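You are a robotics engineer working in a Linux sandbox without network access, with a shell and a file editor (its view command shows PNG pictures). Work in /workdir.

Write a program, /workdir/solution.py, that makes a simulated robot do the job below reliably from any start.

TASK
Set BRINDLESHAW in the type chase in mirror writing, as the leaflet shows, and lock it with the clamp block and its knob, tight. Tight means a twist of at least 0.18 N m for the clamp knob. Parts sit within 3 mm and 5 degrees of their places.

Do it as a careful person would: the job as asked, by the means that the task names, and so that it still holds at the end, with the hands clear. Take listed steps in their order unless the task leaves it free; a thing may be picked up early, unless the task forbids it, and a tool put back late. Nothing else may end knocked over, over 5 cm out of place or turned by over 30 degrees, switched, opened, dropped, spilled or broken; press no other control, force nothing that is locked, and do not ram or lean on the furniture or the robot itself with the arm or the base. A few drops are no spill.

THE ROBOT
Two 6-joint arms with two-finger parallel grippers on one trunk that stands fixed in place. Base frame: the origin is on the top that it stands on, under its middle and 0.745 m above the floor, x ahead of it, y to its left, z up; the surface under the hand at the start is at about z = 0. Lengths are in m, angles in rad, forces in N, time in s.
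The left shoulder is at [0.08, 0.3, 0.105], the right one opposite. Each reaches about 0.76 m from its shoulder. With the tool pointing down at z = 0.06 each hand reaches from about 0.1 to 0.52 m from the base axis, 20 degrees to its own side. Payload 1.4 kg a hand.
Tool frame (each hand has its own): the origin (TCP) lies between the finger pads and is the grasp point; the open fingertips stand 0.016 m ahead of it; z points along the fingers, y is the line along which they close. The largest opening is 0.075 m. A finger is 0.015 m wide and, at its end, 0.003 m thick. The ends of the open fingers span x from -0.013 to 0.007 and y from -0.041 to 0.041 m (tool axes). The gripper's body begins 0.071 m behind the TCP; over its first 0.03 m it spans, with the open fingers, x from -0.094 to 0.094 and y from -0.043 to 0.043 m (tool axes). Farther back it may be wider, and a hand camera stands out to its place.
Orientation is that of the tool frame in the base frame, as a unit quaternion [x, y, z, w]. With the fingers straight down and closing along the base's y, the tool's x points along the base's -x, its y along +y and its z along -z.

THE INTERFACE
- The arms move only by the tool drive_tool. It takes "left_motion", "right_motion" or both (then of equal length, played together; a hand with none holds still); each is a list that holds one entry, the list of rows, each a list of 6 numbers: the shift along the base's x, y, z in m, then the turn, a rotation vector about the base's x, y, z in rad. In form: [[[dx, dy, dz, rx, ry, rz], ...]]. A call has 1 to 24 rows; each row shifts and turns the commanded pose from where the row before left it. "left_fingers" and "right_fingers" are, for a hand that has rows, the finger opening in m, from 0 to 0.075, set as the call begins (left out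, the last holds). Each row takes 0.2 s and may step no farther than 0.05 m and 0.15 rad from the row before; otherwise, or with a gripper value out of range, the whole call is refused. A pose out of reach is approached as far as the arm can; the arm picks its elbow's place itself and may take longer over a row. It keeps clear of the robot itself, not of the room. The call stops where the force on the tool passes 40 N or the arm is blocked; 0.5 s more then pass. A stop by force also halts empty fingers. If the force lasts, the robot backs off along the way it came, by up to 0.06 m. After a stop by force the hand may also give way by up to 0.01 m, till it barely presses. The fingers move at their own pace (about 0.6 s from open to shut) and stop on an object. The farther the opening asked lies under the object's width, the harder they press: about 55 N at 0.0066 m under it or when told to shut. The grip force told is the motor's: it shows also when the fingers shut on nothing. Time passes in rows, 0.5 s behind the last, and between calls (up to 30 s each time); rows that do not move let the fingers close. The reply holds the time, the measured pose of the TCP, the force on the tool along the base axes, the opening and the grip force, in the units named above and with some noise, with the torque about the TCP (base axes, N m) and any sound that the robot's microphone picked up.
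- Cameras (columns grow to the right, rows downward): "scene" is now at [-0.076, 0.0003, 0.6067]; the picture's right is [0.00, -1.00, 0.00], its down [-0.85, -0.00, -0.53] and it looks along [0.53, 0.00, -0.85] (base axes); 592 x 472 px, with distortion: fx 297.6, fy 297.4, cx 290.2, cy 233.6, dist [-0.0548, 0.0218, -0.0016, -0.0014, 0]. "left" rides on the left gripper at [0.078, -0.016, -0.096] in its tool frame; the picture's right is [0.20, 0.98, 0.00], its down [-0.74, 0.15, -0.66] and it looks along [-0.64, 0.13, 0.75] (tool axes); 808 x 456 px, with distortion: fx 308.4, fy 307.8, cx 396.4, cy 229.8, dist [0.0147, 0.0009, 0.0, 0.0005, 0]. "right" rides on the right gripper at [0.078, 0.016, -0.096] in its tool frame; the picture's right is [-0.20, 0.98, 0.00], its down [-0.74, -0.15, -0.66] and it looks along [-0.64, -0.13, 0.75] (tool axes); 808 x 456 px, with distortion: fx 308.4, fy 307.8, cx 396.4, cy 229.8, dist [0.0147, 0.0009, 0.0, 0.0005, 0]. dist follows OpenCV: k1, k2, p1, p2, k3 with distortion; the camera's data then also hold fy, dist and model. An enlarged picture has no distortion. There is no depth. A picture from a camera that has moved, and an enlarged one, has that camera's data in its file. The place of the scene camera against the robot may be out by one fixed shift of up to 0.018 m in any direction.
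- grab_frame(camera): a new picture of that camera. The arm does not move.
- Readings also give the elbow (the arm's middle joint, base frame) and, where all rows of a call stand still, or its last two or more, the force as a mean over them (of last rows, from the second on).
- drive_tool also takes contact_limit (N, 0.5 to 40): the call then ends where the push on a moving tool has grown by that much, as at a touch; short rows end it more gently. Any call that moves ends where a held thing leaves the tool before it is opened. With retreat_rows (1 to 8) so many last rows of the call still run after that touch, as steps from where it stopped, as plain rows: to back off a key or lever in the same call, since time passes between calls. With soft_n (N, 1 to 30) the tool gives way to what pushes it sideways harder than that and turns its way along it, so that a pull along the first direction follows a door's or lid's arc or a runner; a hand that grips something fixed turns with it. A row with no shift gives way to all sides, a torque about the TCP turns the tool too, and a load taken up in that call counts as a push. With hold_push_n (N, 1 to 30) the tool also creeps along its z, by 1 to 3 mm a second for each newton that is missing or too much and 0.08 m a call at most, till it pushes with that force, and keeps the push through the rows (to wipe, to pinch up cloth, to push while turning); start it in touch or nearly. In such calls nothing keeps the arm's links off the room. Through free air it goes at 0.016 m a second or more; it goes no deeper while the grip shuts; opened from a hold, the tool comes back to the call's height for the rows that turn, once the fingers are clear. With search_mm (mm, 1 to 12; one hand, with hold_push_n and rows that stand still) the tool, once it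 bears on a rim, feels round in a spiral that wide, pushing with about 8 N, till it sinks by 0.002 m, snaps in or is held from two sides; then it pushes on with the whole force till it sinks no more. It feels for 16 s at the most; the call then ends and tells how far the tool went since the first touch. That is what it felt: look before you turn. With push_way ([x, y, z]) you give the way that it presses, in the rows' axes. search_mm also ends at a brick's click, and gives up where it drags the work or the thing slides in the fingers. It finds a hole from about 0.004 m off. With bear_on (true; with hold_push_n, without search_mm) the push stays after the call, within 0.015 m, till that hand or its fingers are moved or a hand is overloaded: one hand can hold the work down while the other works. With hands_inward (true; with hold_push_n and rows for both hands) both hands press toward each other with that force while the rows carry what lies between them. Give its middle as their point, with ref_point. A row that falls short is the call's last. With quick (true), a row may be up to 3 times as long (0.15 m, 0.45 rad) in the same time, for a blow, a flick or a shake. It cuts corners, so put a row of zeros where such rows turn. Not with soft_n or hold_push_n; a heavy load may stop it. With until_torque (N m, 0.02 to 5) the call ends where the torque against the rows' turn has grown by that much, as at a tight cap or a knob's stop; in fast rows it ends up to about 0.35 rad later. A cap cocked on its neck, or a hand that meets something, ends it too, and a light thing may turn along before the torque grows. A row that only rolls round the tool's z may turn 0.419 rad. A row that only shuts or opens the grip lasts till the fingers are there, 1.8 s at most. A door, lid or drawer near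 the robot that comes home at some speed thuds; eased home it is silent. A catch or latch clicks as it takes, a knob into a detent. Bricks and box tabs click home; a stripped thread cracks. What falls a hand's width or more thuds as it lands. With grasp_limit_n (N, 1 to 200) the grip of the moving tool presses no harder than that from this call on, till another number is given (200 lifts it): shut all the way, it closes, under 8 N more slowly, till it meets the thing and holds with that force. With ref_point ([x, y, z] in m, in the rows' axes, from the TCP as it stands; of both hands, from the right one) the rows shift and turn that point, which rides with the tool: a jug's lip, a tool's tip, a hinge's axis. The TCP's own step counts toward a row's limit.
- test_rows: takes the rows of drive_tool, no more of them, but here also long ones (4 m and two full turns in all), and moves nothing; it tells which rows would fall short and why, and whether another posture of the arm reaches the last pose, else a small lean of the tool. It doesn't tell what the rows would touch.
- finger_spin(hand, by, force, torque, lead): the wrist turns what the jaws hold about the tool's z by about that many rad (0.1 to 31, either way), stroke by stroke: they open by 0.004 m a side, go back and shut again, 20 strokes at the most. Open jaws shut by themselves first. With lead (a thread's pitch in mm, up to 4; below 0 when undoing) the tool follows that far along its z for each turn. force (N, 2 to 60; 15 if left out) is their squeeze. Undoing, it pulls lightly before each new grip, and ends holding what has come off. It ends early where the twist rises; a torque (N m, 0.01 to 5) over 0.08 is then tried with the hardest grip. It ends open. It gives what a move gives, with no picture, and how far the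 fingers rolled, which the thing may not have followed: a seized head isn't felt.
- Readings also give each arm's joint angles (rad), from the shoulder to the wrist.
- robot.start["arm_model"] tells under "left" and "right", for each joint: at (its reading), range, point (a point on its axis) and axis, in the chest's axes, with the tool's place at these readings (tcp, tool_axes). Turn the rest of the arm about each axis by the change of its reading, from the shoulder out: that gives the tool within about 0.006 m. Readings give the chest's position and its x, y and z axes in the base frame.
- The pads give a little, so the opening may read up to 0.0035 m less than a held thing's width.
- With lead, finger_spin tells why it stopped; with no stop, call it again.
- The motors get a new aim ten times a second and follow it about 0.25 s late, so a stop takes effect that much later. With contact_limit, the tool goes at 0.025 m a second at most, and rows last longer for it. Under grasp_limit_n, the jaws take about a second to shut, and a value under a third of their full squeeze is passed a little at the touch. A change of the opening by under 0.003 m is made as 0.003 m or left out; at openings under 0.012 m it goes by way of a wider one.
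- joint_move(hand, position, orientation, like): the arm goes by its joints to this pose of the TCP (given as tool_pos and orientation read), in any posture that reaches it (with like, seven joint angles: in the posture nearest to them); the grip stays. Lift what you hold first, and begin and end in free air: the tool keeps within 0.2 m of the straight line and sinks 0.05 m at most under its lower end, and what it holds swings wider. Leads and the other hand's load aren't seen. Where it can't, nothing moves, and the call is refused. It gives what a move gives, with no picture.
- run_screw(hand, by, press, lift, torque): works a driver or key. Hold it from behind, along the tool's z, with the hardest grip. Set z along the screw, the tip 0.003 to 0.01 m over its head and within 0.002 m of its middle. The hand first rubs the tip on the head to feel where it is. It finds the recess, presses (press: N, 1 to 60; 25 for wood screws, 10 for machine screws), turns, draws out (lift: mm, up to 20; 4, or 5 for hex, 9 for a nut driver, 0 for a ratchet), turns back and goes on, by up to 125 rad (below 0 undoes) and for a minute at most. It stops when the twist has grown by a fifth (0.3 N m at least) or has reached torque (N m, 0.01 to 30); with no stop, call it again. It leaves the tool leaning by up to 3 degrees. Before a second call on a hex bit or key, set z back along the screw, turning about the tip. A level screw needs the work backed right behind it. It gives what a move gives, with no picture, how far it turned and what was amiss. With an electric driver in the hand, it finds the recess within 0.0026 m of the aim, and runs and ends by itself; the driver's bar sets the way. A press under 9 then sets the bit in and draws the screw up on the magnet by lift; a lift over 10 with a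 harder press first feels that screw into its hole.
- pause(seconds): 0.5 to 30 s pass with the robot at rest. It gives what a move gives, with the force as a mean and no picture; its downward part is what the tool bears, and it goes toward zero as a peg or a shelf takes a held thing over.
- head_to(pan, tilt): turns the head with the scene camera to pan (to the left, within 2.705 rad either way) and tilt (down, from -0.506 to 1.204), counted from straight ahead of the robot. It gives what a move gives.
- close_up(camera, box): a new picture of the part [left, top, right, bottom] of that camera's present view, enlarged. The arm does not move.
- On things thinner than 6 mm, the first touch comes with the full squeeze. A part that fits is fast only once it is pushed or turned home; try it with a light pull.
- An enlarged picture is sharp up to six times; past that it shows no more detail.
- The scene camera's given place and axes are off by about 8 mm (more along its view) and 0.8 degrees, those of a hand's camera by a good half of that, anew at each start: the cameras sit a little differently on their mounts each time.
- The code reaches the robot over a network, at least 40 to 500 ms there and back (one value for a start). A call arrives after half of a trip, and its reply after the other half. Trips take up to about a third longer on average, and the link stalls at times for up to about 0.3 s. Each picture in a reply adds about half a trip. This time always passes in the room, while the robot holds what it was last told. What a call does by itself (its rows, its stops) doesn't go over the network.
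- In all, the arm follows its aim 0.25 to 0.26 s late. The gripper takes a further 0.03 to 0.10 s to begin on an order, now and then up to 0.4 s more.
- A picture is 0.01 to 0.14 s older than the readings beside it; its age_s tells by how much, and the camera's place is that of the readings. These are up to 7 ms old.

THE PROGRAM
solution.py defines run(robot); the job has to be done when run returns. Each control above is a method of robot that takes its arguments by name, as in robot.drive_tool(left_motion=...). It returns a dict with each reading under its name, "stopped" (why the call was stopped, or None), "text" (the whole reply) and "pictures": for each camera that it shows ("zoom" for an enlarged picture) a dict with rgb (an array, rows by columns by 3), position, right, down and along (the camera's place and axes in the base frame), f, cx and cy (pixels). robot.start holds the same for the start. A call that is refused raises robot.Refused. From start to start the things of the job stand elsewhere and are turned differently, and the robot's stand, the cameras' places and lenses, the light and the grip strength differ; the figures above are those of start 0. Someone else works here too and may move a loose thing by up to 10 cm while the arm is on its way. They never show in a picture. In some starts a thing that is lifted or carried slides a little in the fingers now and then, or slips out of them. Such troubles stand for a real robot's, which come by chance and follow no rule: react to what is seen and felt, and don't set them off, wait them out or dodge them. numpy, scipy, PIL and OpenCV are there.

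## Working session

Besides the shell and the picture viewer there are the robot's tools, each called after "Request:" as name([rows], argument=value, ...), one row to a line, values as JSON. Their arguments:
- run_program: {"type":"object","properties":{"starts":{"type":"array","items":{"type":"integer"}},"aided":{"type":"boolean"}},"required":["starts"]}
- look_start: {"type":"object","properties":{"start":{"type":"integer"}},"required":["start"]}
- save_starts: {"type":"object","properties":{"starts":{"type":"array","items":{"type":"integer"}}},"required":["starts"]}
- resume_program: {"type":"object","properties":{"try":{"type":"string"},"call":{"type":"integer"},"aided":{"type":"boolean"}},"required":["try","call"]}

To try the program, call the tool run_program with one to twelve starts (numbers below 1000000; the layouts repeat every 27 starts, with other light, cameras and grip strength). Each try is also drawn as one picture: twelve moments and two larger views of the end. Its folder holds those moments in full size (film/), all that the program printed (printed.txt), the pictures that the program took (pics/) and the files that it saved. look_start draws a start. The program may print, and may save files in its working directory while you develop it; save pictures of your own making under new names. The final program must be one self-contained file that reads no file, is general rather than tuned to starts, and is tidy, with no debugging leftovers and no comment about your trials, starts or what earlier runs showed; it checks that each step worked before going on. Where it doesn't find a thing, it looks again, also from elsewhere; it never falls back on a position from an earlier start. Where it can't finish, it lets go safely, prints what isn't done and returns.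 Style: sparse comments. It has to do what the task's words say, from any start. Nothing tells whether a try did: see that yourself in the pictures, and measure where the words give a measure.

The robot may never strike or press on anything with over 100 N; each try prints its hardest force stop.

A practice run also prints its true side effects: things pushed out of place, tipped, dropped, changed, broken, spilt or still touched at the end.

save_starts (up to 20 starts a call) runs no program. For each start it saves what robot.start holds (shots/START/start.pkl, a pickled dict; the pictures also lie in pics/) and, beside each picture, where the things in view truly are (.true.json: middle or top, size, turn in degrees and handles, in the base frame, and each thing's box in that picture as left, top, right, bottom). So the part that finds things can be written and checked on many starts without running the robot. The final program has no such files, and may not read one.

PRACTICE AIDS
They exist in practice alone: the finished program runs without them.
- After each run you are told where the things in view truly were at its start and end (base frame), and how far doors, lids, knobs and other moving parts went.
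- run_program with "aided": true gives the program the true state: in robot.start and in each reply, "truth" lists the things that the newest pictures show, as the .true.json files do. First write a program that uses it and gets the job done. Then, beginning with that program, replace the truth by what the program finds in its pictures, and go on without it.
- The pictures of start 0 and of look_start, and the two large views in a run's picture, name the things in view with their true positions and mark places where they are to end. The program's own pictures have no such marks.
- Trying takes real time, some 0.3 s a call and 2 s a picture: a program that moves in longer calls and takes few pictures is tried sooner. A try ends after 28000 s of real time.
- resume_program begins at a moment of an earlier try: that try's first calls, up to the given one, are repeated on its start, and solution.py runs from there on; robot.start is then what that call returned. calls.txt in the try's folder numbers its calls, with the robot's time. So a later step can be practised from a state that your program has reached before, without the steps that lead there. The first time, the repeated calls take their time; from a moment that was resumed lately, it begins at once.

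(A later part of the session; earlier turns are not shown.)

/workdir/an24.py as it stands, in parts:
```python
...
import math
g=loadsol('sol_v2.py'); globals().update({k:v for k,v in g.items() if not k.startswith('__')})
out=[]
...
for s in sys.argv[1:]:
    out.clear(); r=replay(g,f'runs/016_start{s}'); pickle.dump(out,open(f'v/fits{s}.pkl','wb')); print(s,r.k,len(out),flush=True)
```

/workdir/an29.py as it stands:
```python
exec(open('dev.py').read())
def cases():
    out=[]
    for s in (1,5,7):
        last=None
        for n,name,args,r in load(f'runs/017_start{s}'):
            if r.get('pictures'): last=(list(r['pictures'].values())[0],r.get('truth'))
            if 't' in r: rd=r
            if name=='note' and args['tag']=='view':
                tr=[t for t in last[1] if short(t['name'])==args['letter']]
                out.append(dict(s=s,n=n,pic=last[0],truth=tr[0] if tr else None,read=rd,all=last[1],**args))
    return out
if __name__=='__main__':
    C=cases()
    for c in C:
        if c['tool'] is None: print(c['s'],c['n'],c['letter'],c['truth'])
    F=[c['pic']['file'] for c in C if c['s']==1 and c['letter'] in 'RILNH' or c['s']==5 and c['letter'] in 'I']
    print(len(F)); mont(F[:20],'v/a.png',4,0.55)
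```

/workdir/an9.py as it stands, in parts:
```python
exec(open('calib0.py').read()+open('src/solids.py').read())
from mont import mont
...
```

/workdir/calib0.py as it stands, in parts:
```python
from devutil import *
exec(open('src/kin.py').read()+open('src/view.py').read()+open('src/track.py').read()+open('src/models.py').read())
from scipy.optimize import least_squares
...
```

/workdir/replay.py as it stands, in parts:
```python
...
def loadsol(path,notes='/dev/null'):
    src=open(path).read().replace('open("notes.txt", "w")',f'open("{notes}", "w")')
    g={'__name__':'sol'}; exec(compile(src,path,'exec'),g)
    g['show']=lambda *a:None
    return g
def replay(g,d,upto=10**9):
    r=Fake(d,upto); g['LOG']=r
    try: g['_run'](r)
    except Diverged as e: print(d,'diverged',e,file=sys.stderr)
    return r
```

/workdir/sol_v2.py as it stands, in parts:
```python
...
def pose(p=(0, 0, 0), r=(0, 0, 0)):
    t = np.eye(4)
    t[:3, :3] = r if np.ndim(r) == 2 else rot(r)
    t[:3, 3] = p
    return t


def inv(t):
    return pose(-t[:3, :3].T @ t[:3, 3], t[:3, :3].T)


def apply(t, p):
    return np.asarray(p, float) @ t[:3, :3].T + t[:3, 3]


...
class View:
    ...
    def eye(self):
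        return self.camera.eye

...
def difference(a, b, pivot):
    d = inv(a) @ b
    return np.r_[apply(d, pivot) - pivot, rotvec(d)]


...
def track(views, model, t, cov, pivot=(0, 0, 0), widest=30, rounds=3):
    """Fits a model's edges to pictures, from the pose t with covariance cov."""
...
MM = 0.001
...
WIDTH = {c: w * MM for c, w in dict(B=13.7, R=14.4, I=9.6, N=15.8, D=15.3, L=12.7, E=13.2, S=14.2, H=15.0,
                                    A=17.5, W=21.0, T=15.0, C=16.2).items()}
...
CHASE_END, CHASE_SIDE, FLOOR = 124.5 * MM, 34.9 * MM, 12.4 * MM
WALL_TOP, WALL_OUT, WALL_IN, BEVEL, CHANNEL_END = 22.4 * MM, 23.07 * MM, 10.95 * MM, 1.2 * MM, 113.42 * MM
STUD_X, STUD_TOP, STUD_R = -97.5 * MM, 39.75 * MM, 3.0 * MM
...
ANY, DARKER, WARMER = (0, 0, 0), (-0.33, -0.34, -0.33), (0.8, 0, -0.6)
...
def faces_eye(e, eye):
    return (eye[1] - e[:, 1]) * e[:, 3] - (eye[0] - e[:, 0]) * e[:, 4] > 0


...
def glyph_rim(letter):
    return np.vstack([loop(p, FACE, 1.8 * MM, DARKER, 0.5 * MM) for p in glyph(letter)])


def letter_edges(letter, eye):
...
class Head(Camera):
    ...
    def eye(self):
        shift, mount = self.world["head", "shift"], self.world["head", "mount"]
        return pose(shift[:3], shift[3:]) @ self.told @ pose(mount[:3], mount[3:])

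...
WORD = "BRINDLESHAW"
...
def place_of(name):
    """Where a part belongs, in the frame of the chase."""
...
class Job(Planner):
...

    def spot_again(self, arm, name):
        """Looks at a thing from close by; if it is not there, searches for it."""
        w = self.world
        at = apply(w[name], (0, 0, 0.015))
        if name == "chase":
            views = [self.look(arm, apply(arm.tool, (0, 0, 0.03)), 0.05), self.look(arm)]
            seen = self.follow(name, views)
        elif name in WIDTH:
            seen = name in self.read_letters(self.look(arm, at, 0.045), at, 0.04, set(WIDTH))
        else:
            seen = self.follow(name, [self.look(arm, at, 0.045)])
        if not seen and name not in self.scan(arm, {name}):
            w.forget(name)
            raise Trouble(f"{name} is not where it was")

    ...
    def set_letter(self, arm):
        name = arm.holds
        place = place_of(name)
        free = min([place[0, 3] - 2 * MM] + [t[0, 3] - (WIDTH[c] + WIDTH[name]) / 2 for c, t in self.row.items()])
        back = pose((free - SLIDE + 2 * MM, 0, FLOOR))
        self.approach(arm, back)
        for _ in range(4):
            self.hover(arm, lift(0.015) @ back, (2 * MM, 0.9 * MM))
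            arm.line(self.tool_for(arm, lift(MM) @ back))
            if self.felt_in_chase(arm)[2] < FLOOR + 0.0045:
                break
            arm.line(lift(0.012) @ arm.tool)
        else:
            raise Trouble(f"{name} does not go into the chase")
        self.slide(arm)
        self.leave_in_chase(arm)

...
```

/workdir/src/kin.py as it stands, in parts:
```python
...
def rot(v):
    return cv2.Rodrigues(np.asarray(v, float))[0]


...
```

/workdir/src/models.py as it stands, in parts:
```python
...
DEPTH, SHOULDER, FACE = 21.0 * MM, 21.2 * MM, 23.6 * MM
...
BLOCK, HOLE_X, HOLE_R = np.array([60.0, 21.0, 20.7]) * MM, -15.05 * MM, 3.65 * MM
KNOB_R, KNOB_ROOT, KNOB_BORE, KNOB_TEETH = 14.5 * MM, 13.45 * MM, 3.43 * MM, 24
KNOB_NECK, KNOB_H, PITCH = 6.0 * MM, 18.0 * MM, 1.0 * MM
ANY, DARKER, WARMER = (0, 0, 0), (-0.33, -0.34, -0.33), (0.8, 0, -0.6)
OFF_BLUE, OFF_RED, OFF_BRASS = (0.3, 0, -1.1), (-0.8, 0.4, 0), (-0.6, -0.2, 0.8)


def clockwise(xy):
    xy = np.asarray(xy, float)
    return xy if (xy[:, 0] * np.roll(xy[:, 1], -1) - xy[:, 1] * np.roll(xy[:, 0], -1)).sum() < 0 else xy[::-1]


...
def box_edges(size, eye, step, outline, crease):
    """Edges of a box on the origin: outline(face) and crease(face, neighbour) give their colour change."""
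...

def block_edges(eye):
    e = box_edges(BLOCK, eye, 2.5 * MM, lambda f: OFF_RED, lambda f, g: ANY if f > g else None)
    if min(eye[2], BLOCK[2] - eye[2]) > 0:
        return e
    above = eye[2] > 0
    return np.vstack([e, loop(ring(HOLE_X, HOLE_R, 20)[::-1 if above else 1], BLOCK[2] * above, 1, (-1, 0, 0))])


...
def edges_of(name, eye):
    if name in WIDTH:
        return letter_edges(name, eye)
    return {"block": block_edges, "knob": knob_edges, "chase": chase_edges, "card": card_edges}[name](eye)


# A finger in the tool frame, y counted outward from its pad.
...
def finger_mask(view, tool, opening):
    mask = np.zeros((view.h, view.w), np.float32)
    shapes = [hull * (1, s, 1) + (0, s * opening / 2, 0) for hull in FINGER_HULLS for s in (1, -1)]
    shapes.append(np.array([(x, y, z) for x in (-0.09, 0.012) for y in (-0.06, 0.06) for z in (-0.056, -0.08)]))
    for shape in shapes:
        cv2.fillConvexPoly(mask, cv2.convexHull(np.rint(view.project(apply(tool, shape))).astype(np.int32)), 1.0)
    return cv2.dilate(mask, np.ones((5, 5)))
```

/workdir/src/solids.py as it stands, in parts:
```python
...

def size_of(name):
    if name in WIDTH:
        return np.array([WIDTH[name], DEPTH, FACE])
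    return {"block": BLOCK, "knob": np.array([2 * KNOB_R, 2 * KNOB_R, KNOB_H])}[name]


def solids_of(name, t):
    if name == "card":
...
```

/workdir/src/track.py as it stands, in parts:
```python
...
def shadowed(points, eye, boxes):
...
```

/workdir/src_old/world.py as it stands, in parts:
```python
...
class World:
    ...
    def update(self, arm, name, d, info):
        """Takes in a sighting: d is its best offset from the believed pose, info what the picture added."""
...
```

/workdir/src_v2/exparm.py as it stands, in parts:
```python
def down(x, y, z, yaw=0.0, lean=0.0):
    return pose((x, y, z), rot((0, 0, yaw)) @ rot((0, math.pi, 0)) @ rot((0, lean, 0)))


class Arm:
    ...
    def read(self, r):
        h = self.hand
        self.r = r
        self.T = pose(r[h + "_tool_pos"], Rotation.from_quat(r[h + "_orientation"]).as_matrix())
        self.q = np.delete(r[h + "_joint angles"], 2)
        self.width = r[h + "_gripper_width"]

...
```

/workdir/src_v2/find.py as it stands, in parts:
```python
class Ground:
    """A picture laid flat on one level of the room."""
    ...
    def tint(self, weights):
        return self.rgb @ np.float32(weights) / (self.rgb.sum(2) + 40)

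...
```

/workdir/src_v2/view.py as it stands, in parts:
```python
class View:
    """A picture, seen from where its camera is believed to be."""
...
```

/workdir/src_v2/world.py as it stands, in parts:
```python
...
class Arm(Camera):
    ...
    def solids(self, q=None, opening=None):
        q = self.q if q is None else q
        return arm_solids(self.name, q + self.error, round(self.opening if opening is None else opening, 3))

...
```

View /workdir/runs/016_start11/film.png

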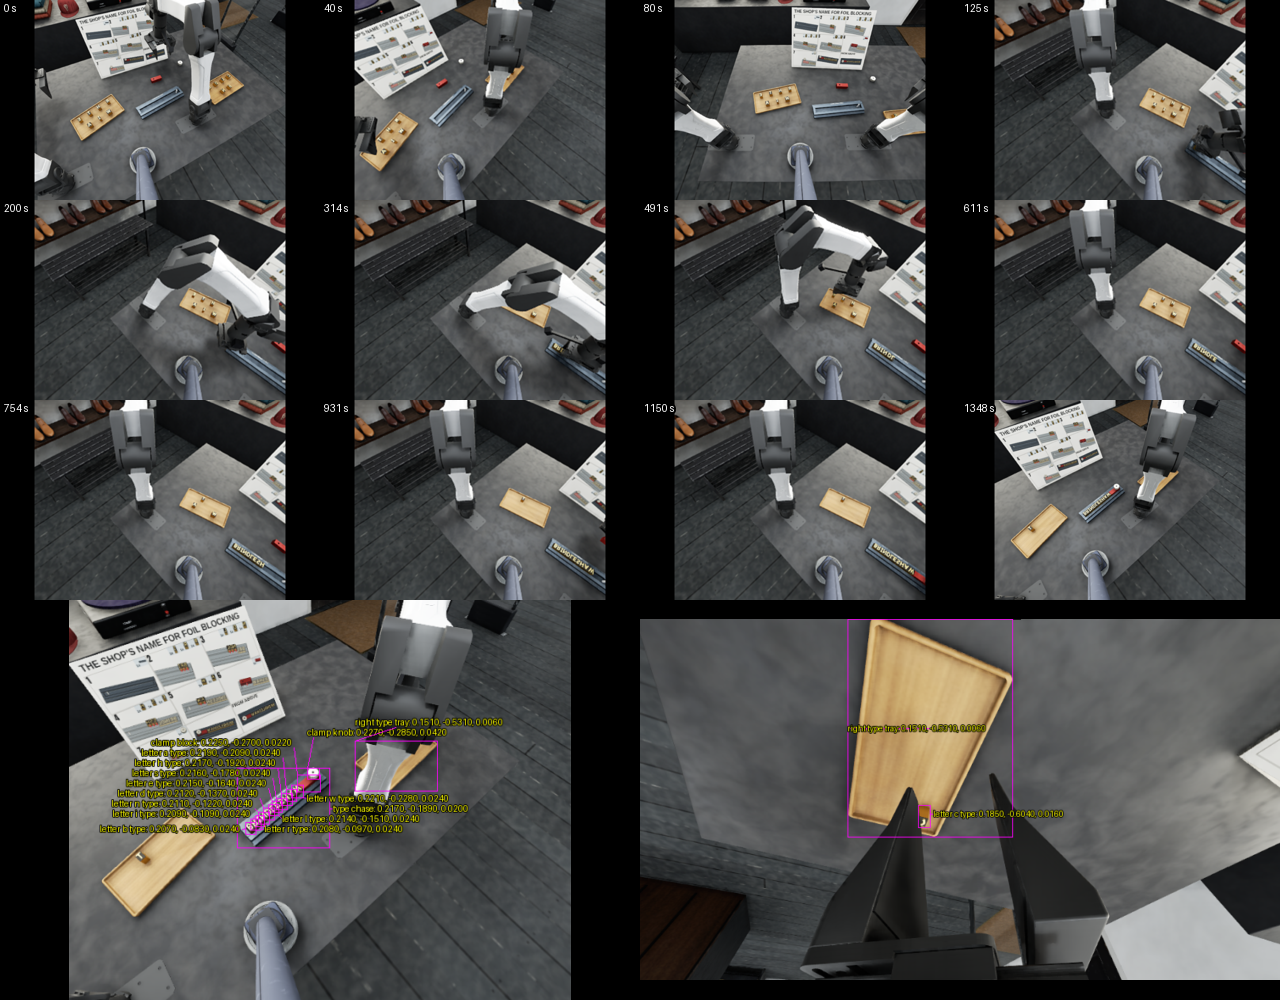

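```bash
cd /workdir; cat > an30.py <<'E'
from replay import *
import math
g=loadsol('sol_v2.py'); globals().update({k:v for k,v in g.items() if not k.startswith('__')})
old=g['Sight'].fit
def glyph_only(name):
    def m(eye):
        e=letter_edges(name,eye); return e[np.abs(e[:,6:9]-DARKER).max(1)<0.01]
    return m
def top_only(name):
    return lambda eye: glyph_rim(name)[~faces_eye(glyph_rim(name),eye)]
S=[]
def fit(self,views,name,t,cov,pivot=(0,0,0)):
    f=old(self,views,name,t,cov,pivot)
    who=sys._getframe(2).f_code.co_name
    if name=='chase' and who in('spot_again','leave_in_chase') and f.support>0.6:
        v=views[-1]; eye=apply(inv(f.pose),v.eye[:3,3]); C=f.pose
        fx=np.diag([1.0*MM,0.3*MM,0.01*MM,1e-4,1e-4,1e-4])**2
        if 'block' not in self.row and not any(a.holds in('block',) for a in self.arms) and eye[0]<-0.02:
            s=track(views,stud_edges,C,fx,(0,0,0),10)
            if s.support>0.6: S.append((eye[0]>STUD_X,difference(C,s.pose,np.zeros(3))[0]*1e3))
        if who=='leave_in_chase' and len(self.row) in(1,2,3,4,11,12):
            out=f"{g['LOG'].n} eye {eye[0]*1e3:.0f} sx {np.linalg.inv(f.info+np.eye(6))[0,0]**.5*1e3:.2f}:"
            for c,r in self.row.items():
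                if c=='block':
                    s=track(views,block_edges,C@r,np.diag([1*MM,0.5*MM,0.3*MM,1e-3,1e-3,0.02])**2); out+=f" block {((inv(C)@s.pose)[0,3]-place_of(c)[0,3])*1e3:+.1f}"; continue
                k=WORD.index(c); packed=CHANNEL_END-sum(WIDTH[x] for x in WORD[:k])-WIDTH[c]/2
                s=track(views[:1],glyph_only(c),C@pose((packed-1.5*MM,0,FLOOR)),np.diag([1.5*MM,0.5*MM,0.01*MM,1e-3,1e-3,0.02])**2)
                if s.count>25 and s.support>0.5: out+=f" {c}{(packed-(inv(C)@s.pose)[0,3])*1e3:+.1f}"
            print(out)
    return f
g['Sight'].fit=fit
for s in sys.argv[1:]:
    print('start',s); S.clear(); r=replay(g,f'runs/016_start{s}',800)
    print('stud',[(int(a),round(float(b),1)) for a,b in S],flush=True)
E
export OMP_NUM_THREADS=1; (timeout 560 python3 an30.py 0 12 > v/o1 2>&1 &) ; timeout 560 python3 an30.py 1 11 > v/o2 2>&1; sleep 10; cat v/o1 v/o2
```

```text
runs/016_start0 diverged end
start 0
91 eye 182 sx 0.25: B+1.9
139 eye -16 sx 0.24: B+1.2 R+3.7
203 eye 154 sx 0.18: B+0.8 R+0.9 I+1.2
242 eye 143 sx 0.13: R+0.4 I+0.5 N+0.6
stud []
runs/016_start12 diverged end
start 12
94 eye -0 sx 0.18: B+3.0
189 eye 180 sx 0.15: B+0.6 R+0.8
248 eye 167 sx 0.14: B+0.5 R+0.6 I+0.9
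280 eye 154 sx 0.17: R+0.4 I+0.6 N+0.6
511 eye 35 sx 0.41: H+1.3 A+1.7 W+1.9
553 eye -7 sx 0.14: block +0.5
stud []
runs/016_start1 diverged end
start 1
109 eye -14 sx 0.23: B+2.5
147 eye -23 sx 0.30: B+2.2 R+3.0
348 eye -41 sx 0.35: B+1.9 R+2.1 I+2.5
378 eye -55 sx 0.38: B+1.9 R+2.0 I+2.4 N+3.0
703 eye 41 sx 0.40: A+3.1 W+3.3
748 eye 2 sx 0.16: block -0.2
stud []
start 11
103 eye -13 sx 0.23: B+4.4
162 eye 183 sx 0.15: B+0.2 R+0.5
216 eye 167 sx 0.16: B+0.3 R+0.6 I+1.0
253 eye -47 sx 0.35: B+0.1 R+0.3 I+0.6 N+2.2
594 eye 62 sx 0.33: H+1.3 A+1.4 W+2.1
627 eye 3 sx 0.17: block +0.1
stud []
```

```bash
cd /workdir; python3 - <<'E'
def sub(f,a,b,n=1):
    s=open(f).read(); assert s.count(a)>=1,(f,a); open(f,'w').write(s.replace(a,b) if n==0 else s.replace(a,b,n))
sub('src/solids.py','''def size_of(name):
    if name in WIDTH:
        return np.array([WIDTH[name], DEPTH, FACE])
    return {"block": BLOCK, "knob": np.array([2 * KNOB_R, 2 * KNOB_R, KNOB_H])}[name]


''','')
sub('src/models.py','''

def clockwise(xy):''','''
# A letter that has fallen over is named with the number of its lie. One quarter turn about -y rights it,
# or lays it on a side if it is face down.
LIES = [rot((0, math.pi / 2, 0)) @ rot((0, 0, k * math.pi / 2)) for k in range(4)] + [rot((0, math.pi, 0))]


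def part_of(name):
    return name.rstrip("01234")


def fallen(name):
    return name != part_of(name)


def size_of(name):
    if fallen(name):
        return np.abs(LIES[int(name[1])]) @ size_of(name[0])
    if name in WIDTH:
        return np.array([WIDTH[name], DEPTH, FACE])
    return {"block": BLOCK, "knob": np.array([2 * KNOB_R, 2 * KNOB_R, KNOB_H])}[name]


def clockwise(xy):''')
sub('src/models.py','''def block_edges(eye):''','''def fallen_edges(name, eye):
    m = LIES[int(name[1])]
    t = pose((0, 0, size_of(name)[2] / 2) - m[:, 2] * FACE / 2, m)
    size = np.abs(m) @ (WIDTH[name[0]], DEPTH, SHOULDER)
    foot = apply(t, (0, 0, SHOULDER / 2)) - (0, 0, size[2] / 2)
    body = box_edges(size, eye - foot, 1.8 * MM, lambda f: LESS_YELLOW if f == (2, 1) else ANY,
                     lambda f, g: LESS_YELLOW if f == (2, 1) else None)
    body[:, :3] += foot
    if m[2, 2] < -0.5:
        return body
    # From above, the raised letter shows as a light strip beside the body.
    p = apply(t, glyph_rim(name[0])[:, :3])
    p = p[~((np.abs(p[:, 1] - p[:, 1:2]) < MM) & (p[:, 2] > p[:, 2:] + 1.5 * MM)).any(1)]
    strip = np.column_stack([p, np.tile(np.r_[0, -1, 0, LESS_YELLOW], (len(p), 1))])
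    solid = (pose(foot), -size * (0.5, 0.5, 0), size * (0.5, 0.5, 1) + (MM / 2, 0, 0))
    return np.vstack([body, strip[~shadowed(p, eye, [solid])]])


def block_edges(eye):''')
sub('src/models.py','''        return letter_edges(name, eye)
''','''        return letter_edges(name, eye)
    if fallen(name):
        return fallen_edges(name, eye)
''')
sub('src/models.py','''OFF_BLUE, OFF_RED, OFF_BRASS = (0.3, 0, -1.1), (-0.8, 0.4, 0), (-0.6, -0.2, 0.8)''','''OFF_BLUE, OFF_RED, OFF_BRASS, LESS_YELLOW = (0.3, 0, -1.1), (-0.8, 0.4, 0), (-0.6, -0.2, 0.8), (0.4, -1.2, 0)''')
E
cat > an31.py <<'E'
exec(open('an29.py').read().split("if __name__")[0])
class C2:
    def __init__(s,e): s.eye=e
C=cases()
for c in C:
    if c['truth'] is None or c['truth']['tilt']<45: continue
    v=View(c['pic'],C2(c['eye']))
    if c['tool'] is not None: v.hidden=finger_mask(v,c['tool'],0.075)
    T=c['truth']; z=T['foot_top_z'][1]
    g=Ground(v,z,1.5*MM,T['centre'],0.045,1.5)
    y=g.tint((-0.6,1,-0.4)); s=cv2.blur(np.float32(y*g.seen+0.0003*g.rgb[...,1]*g.seen),(7,7)); s[:15]=s[-15:]=-1; s[:,:15]=s[:,-15:]=-1
    i,j=np.unravel_index(s.argmax(),s.shape)
    ring_=np.hypot(*np.meshgrid(np.arange(61)-j,np.arange(61)-i)); m=(ring_>12)&(ring_<16)&g.seen
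    if m.sum()<5: continue
    top=np.median(g.rgb[i-3:i+4,j-3:j+4].reshape(-1,3),0); bg=np.median(g.rgb[m],0)
    f=lambda c:c@(-0.6,1,-0.4)/(c.sum()+40)
    print(c['s'],c['n'],c['letter'],'H' if c['tool'] is None else ' ',top.round(),bg.round(),'%.3f %.3f'%(f(top),f(bg)))
E
python3 an31.py | tr -d '.' | sed 's/  */ /g' | paste - - | column -t -s$'\t'
```

```text
bash: column: command not found
```

```bash
cd /workdir && cat build.sh && wc -l src/*.py && cat src/kin.py src/view.py src/track.py
```

```text
#!/bin/sh
cd /workdir/src && cat kin.py view.py track.py models.py solids.py find.py world.py sight.py "$@" devlog.py > ../solution.py && cd .. && python3 -c "import ast;ast.parse(open('solution.py').read())"
    98 src/devlog.py
    21 src/e1.py
    61 src/e2.py
    29 src/e3.py
    32 src/e4.py
   182 src/e5.py
    34 src/e6.py
    48 src/e7.py
    34 src/e8.py
    52 src/e9.py
    60 src/exparm.py
   128 src/find.py
   425 src/job.py
    73 src/kin.py
   243 src/models.py
     2 src/parts.py
   211 src/plan.py
   176 src/sight.py
    69 src/solids.py
   140 src/track.py
    56 src/view.py
   287 src/world.py
  2461 total
import math
from collections import namedtuple
from functools import lru_cache
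from itertools import takewhile

import cv2
import numpy as np
from scipy.ndimage import gaussian_filter1d, maximum_filter1d
from scipy.spatial.transform import Rotation

MM = 0.001
SIDE = {"left": 1.0, "right": -1.0}
SHOULDER_R, SHOULDER_Z = 0.02, 0.105
UPPER, FORE, FORE_BEND, WRIST = 0.264, 0.25224, 0.2402, 0.0739
TCP_X, TCP_Z = 0.0441, 0.1663
Q_LOW = np.array([-2.583, -1.535, 0.26, -1.535, 0.035, -2.059])
Q_HIGH = np.array([3.019, 2.059, 3.054, 1.535, 3.106, 2.059])


def rot(v):
    return cv2.Rodrigues(np.asarray(v, float))[0]


def rotvec(m):
    return Rotation.from_matrix(m[:3, :3]).as_rotvec()


def pose(p=(0, 0, 0), r=(0, 0, 0)):
    t = np.eye(4)
    t[:3, :3] = r if np.ndim(r) == 2 else rot(r)
    t[:3, 3] = p
    return t


def inv(t):
    return pose(-t[:3, :3].T @ t[:3, 3], t[:3, :3].T)


def apply(t, p):
    return np.asarray(p, float) @ t[:3, :3].T + t[:3, 3]


def chain(hand, q):
    s = SIDE[hand]
    base = pose((0.06, 0.3 * s, SHOULDER_Z), (0, 0, -s * q[0]))
    upper = base @ pose((SHOULDER_R, 0, 0), (0, q[1], 0))
    fore = upper @ pose((0, 0, UPPER), (0, q[2], 0))
    wrist = fore @ pose((-FORE * math.sin(FORE_BEND), 0, FORE * math.cos(FORE_BEND)), (0, q[3], 0))
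    swing = wrist @ pose((0, 0, WRIST), (-s * (q[4] - math.pi / 2), 0, 0))
    roll = swing @ pose(r=(0, 0, -s * q[5]))
    return base, upper, fore, wrist, swing, roll, roll @ pose((TCP_X, 0, TCP_Z))


def forward(hand, q):
    return chain(hand, q)[-1]


def inverse(hand, t):
    """The joints for a tool pose; the arm is stretched out if the pose is beyond its reach."""
    s = SIDE[hand]
    w = apply(t, (-TCP_X, 0, -TCP_Z)) - (0.06, 0.3 * s, SHOULDER_Z)
    heading = math.atan2(w[1], w[0])
    m = rot((0, 0, -heading)) @ t[:3, :3]
    pitch = math.atan2(m[0, 2], m[2, 2]) % (2 * math.pi)
    swing = -math.asin(np.clip(m[1, 2], -1, 1))
    roll = math.atan2(m[1, 0], m[1, 1])
    r = math.hypot(w[0], w[1]) - SHOULDER_R - WRIST * math.sin(pitch)
    z = w[2] - WRIST * math.cos(pitch)
    c = np.clip((r * r + z * z - UPPER ** 2 - FORE ** 2) / (2 * UPPER * FORE), -1, 1)
    bend = math.acos(c)
    lift = math.atan2(r, z) - math.atan2(FORE * math.sin(bend), UPPER + FORE * c)
    elbow = bend + FORE_BEND
    return np.array([-s * heading, lift, elbow, pitch - lift - elbow, math.pi / 2 - s * swing, -s * roll])


class View:
    """A picture, seen from where its camera is believed to be."""

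    def __init__(self, pic, camera):
        self.camera = camera
        self.rgb = np.asarray(pic["rgb"], np.float32)
        self.root = np.sqrt(self.rgb + 8)
        self.h, self.w = self.rgb.shape[:2]
        self.f = np.array([pic["f"], pic.get("fy", pic["f"])])
        self.c = np.array([pic["cx"], pic["cy"]])
        self.dist = np.array(pic.get("dist", np.zeros(5)), float)
        self.hidden = np.zeros((self.h, self.w), np.float32)

    @property
    def eye(self):
        return self.camera.eye

    def pixels(self, p):
        z = np.maximum(p[..., 2], 1e-3)
        x, y = p[..., 0] / z, p[..., 1] / z
        k1, k2, p1, p2 = self.dist[:4]
        r = np.minimum(x * x + y * y, 4.0)
        g = 1 + k1 * r + k2 * r * r
        return np.stack([x * g + 2 * p1 * x * y + p2 * (r + 2 * x * x),
                         y * g + p1 * (r + 2 * y * y) + 2 * p2 * x * y], -1) * self.f + self.c

    def project(self, p):
        return self.pixels(apply(inv(self.eye), p))

    def on_level(self, uv, z):
        k = np.array([[self.f[0], 0, self.c[0]], [0, self.f[1], self.c[1]], [0, 0, 1]])
        xy = cv2.undistortPoints(np.asarray(uv, float).reshape(-1, 1, 2), k, self.dist).reshape(-1, 2)
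        eye = self.eye
        d = np.column_stack([xy, np.ones(len(xy))]) @ eye[:3, :3].T
        return eye[:3, 3] + d * ((z - eye[2, 3]) / np.minimum(d[:, 2], -1e-3))[:, None]

    def inside(self, uv, margin=0.0):
        u, v = uv[..., 0], uv[..., 1]
        return (u > margin) & (u < self.w - 1 - margin) & (v > margin) & (v < self.h - 1 - margin)

    def sample(self, uv, image):
        uv = np.clip(uv, -1e4, 1e4).astype(np.float32)
        return cv2.remap(image, uv[..., 0], uv[..., 1], cv2.INTER_LINEAR)

    def colours(self, points, blur=0.0):
        """The colours at a grid of points in the room, and which of them are in view."""
        uv = self.project(points)
        rgb = cv2.GaussianBlur(self.rgb, (0, 0), blur) if blur > 0.5 else self.rgb
        return self.sample(uv, rgb), self.inside(uv, 1) & (self.sample(uv, self.hidden) < 0.5)

    def hide(self, solids):
        uv = np.stack(np.meshgrid(np.arange(2, self.w, 5), np.arange(2, self.h, 5)), -1)
        hit = shadowed(self.on_level(uv, 0.02), self.eye[:3, 3], solids).reshape(uv.shape[:2])
        self.hidden = np.maximum(self.hidden, cv2.resize(hit.astype(np.float32), (self.w, self.h)))


# Edge samples are rows of (point, tangent, colour change to the tangent's left; zeros for any change).
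def edge(a, b, step, change=(0, 0, 0), trim=0.0008):
    a, b = np.asarray(a, float), np.asarray(b, float)
    length = np.linalg.norm(b - a)
    n = max(int((length - 2 * trim) / step), 0) + 1
    way = (b - a) / length
    s = (np.arange(n) + 0.5) / n * (length - 2 * trim) + trim
    return np.column_stack([a + s[:, None] * way, np.tile(np.r_[way, change], (n, 1))])


def shadowed(points, eye, boxes):
    hit = np.zeros(len(points), bool)
    for frame, low, high in boxes:
        back = inv(frame)
        p = apply(back, points)
        d = apply(back, eye) - p
        d[np.abs(d) < 1e-9] = 1e-9
        a, b = (np.asarray(low) - p) / d, (np.asarray(high) - p) / d
        near, far = np.minimum(a, b).max(1), np.maximum(a, b).min(1)
        hit |= (near < far) & (far > 0) & (near < 1)
    return hit


def shifted(t, d, pivot):
    """The pose t after a small shift and turn d, in its own axes and about pivot."""
    m = rot(d[3:])
    return t @ pose(d[:3] + pivot - m @ pivot, m)


def difference(a, b, pivot):
    d = inv(a) @ b
    return np.r_[apply(d, pivot) - pivot, rotvec(d)]


class Scan:
    """Edge strength across each model edge, and how the edges move with the pose."""
    STEP, GRAIN = 0.5, 0.06

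    def __init__(self, view, model, t, pivot, cov, widest):
        seen = inv(view.eye) @ t
        e = model(inv(seen)[:3, 3])
        p = apply(seen, e[:, :3])
        uv = view.pixels(p)
        keep = view.inside(uv, 4) & (p[:, 2] > 0.03)
        if keep.any():
            keep &= view.sample(uv[None], view.hidden)[0] < 0.5
        e, p, uv = e[keep], p[keep], uv[keep]
        self.count, self.edges, self.uv = len(e), e, uv
        if not self.count:
            return
        grad = np.stack([view.pixels(p + 1e-5 * seen[:3, k]) - uv for k in range(3)], -1) / 1e-5
        along = np.einsum("nik,nk->ni", grad, e[:, 3:6])
        along /= np.linalg.norm(along, axis=1, keepdims=True) + 1e-9
        self.normal = np.column_stack([along[:, 1], -along[:, 0]])
        g = np.einsum("ni,nik->nk", self.normal, grad)
        self.jac = np.column_stack([g, np.cross(e[:, :3] - pivot, g)])
        self.scale = np.median(np.linalg.norm(g, axis=1))
        spread = np.sqrt(np.einsum("ni,ij,nj->n", self.jac, cov, self.jac))
        self.half = int(np.clip(3 * np.percentile(spread, 80), 3, widest) / self.STEP) + 4
        s = np.arange(-self.half, self.half + 1) * self.STEP
        line = uv[:, None] + self.normal[:, None] * s[:, None]
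        colour = sum(view.sample(line + along[:, None] * k, view.root) for k in (-1.5, 0, 1.5)) / 3
        change = gaussian_filter1d(colour, 1.6, axis=1, order=1, mode="nearest") / self.STEP
        signed = np.maximum(np.einsum("nsc,nc->ns", change, e[:, 6:9]), 0)
        self.strength = np.where(e[:, 6:9].any(1)[:, None], signed, np.linalg.norm(change, axis=2) / 1.7)
        self.strength *= view.inside(line, 2)
        a, b, c = self.strength[:, :-2], self.strength[:, 1:-1], self.strength[:, 2:]
        self.peak = np.where((b > a) & (b >= c), b * b / (b * b + self.GRAIN ** 2), 0)
        self.peak[self.peak < 0.25] = 0
        self.offset = s[1:-1] + self.STEP * 0.5 * (a - c) / np.minimum(a - 2 * b + c, -1e-6)
        self.peak *= np.sqrt(b / (maximum_filter1d(b, 11, axis=1) + 1e-6))

    def field(self, blur):
        s = (np.arange(self.peak.shape[1]) - self.half + 1) * self.STEP
        out = np.zeros_like(self.peak)
        rows = np.arange(self.count)
        for j in np.argsort(-self.peak, axis=1)[:, :8].T:
            bump = np.exp(-0.5 * ((s - self.offset[rows, j][:, None]) / blur) ** 2)
            out = np.maximum(out, self.peak[rows, j][:, None] * bump)
        return out

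    def score(self, field, d):
        j = np.rint(d @ self.jac.T / self.STEP).astype(int) + self.half - 1
        return field[np.arange(self.count), np.clip(j, 0, field.shape[1] - 1)].sum(1)

    def match(self, d, blur):
        miss = self.offset - (self.jac @ d)[:, None]
        w = self.peak * np.exp(-0.5 * np.minimum((miss / blur) ** 2, 60))
        j = w.argmax(1)
        rows = np.arange(self.count)
        return miss[rows, j], w[rows, j]


Fit = namedtuple("Fit", "pose info pull support count")


def track(views, model, t, cov, pivot=(0, 0, 0), widest=30, rounds=3):
    """Fits a model's edges to pictures, from the pose t with covariance cov."""
    pivot = np.asarray(pivot, float)
    rng = np.random.default_rng(0)
    first, prior, open_cov = t, np.linalg.inv(cov), cov
    for turn in range(rounds):
        scans = [s for s in (Scan(v, model, t, pivot, open_cov, widest) for v in views) if s.count]
        count = sum(s.count for s in scans)
        if count < 8:
            return Fit(first, np.zeros((6, 6)), np.zeros(6), 0.0, count)
        gone = difference(first, t, pivot)
        worth = min(1.0, 40 / count)
        best, cloud = np.zeros(6), open_cov
        for _ in range(7):
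            spread = np.median(np.concatenate([np.einsum("ni,ij,nj->n", s.jac, cloud, s.jac) for s in scans])) ** 0.5
            if spread < 0.7:
                break
            d = best + rng.standard_normal((700, 6)) @ np.linalg.cholesky(cloud).T
            d[0] = best
            value = worth * sum(s.score(s.field(max(0.9, 0.35 * spread)), d) for s in scans)
            value -= 0.15 * np.einsum("ni,ij,nj->n", d + gone, prior, d + gone)
            top = d[np.argsort(-value)[:30]]
            best = top[:4].mean(0)
            cloud = 0.85 * (top - best).T @ (top - best) / len(top) + 0.1 * cloud
        if turn < rounds - 1:
            fields = [s.field(1.0) for s in scans]
            steps = np.linspace(-3, 3, 121)[:, None]
            for way in np.diag(np.sqrt(np.diag(open_cov))):
                d = best + steps * way
                value = worth * sum(s.score(f, d) for s, f in zip(scans, fields))
                best = d[np.argmax(value - 0.15 * np.einsum("ni,ij,nj->n", d + gone, prior, d + gone))]
        for blur in (2.0, 1.5, 1.2, 1.0, 0.8, 0.8):
            info, pull = np.zeros((6, 6)), np.zeros(6)
            for s in scans:
                miss, w = s.match(best, blur)
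                info += (s.jac.T * w) @ s.jac * worth / 0.25
                pull += s.jac.T @ (w * miss) * worth / 0.25
            best = best + np.linalg.solve(info + prior, pull - prior @ (best + gone))
        t = shifted(t, best, pivot)
        open_cov = np.linalg.inv(info / 300 + prior) + 0.15 * np.diag(np.diag(cov)) * (turn == 0)
    support = sum(s.match(best, math.hypot(0.8, 0.15 * MM * s.scale))[1].sum() for s in scans)
    return Fit(t, info, prior @ difference(first, t, pivot), support / count, count)
```

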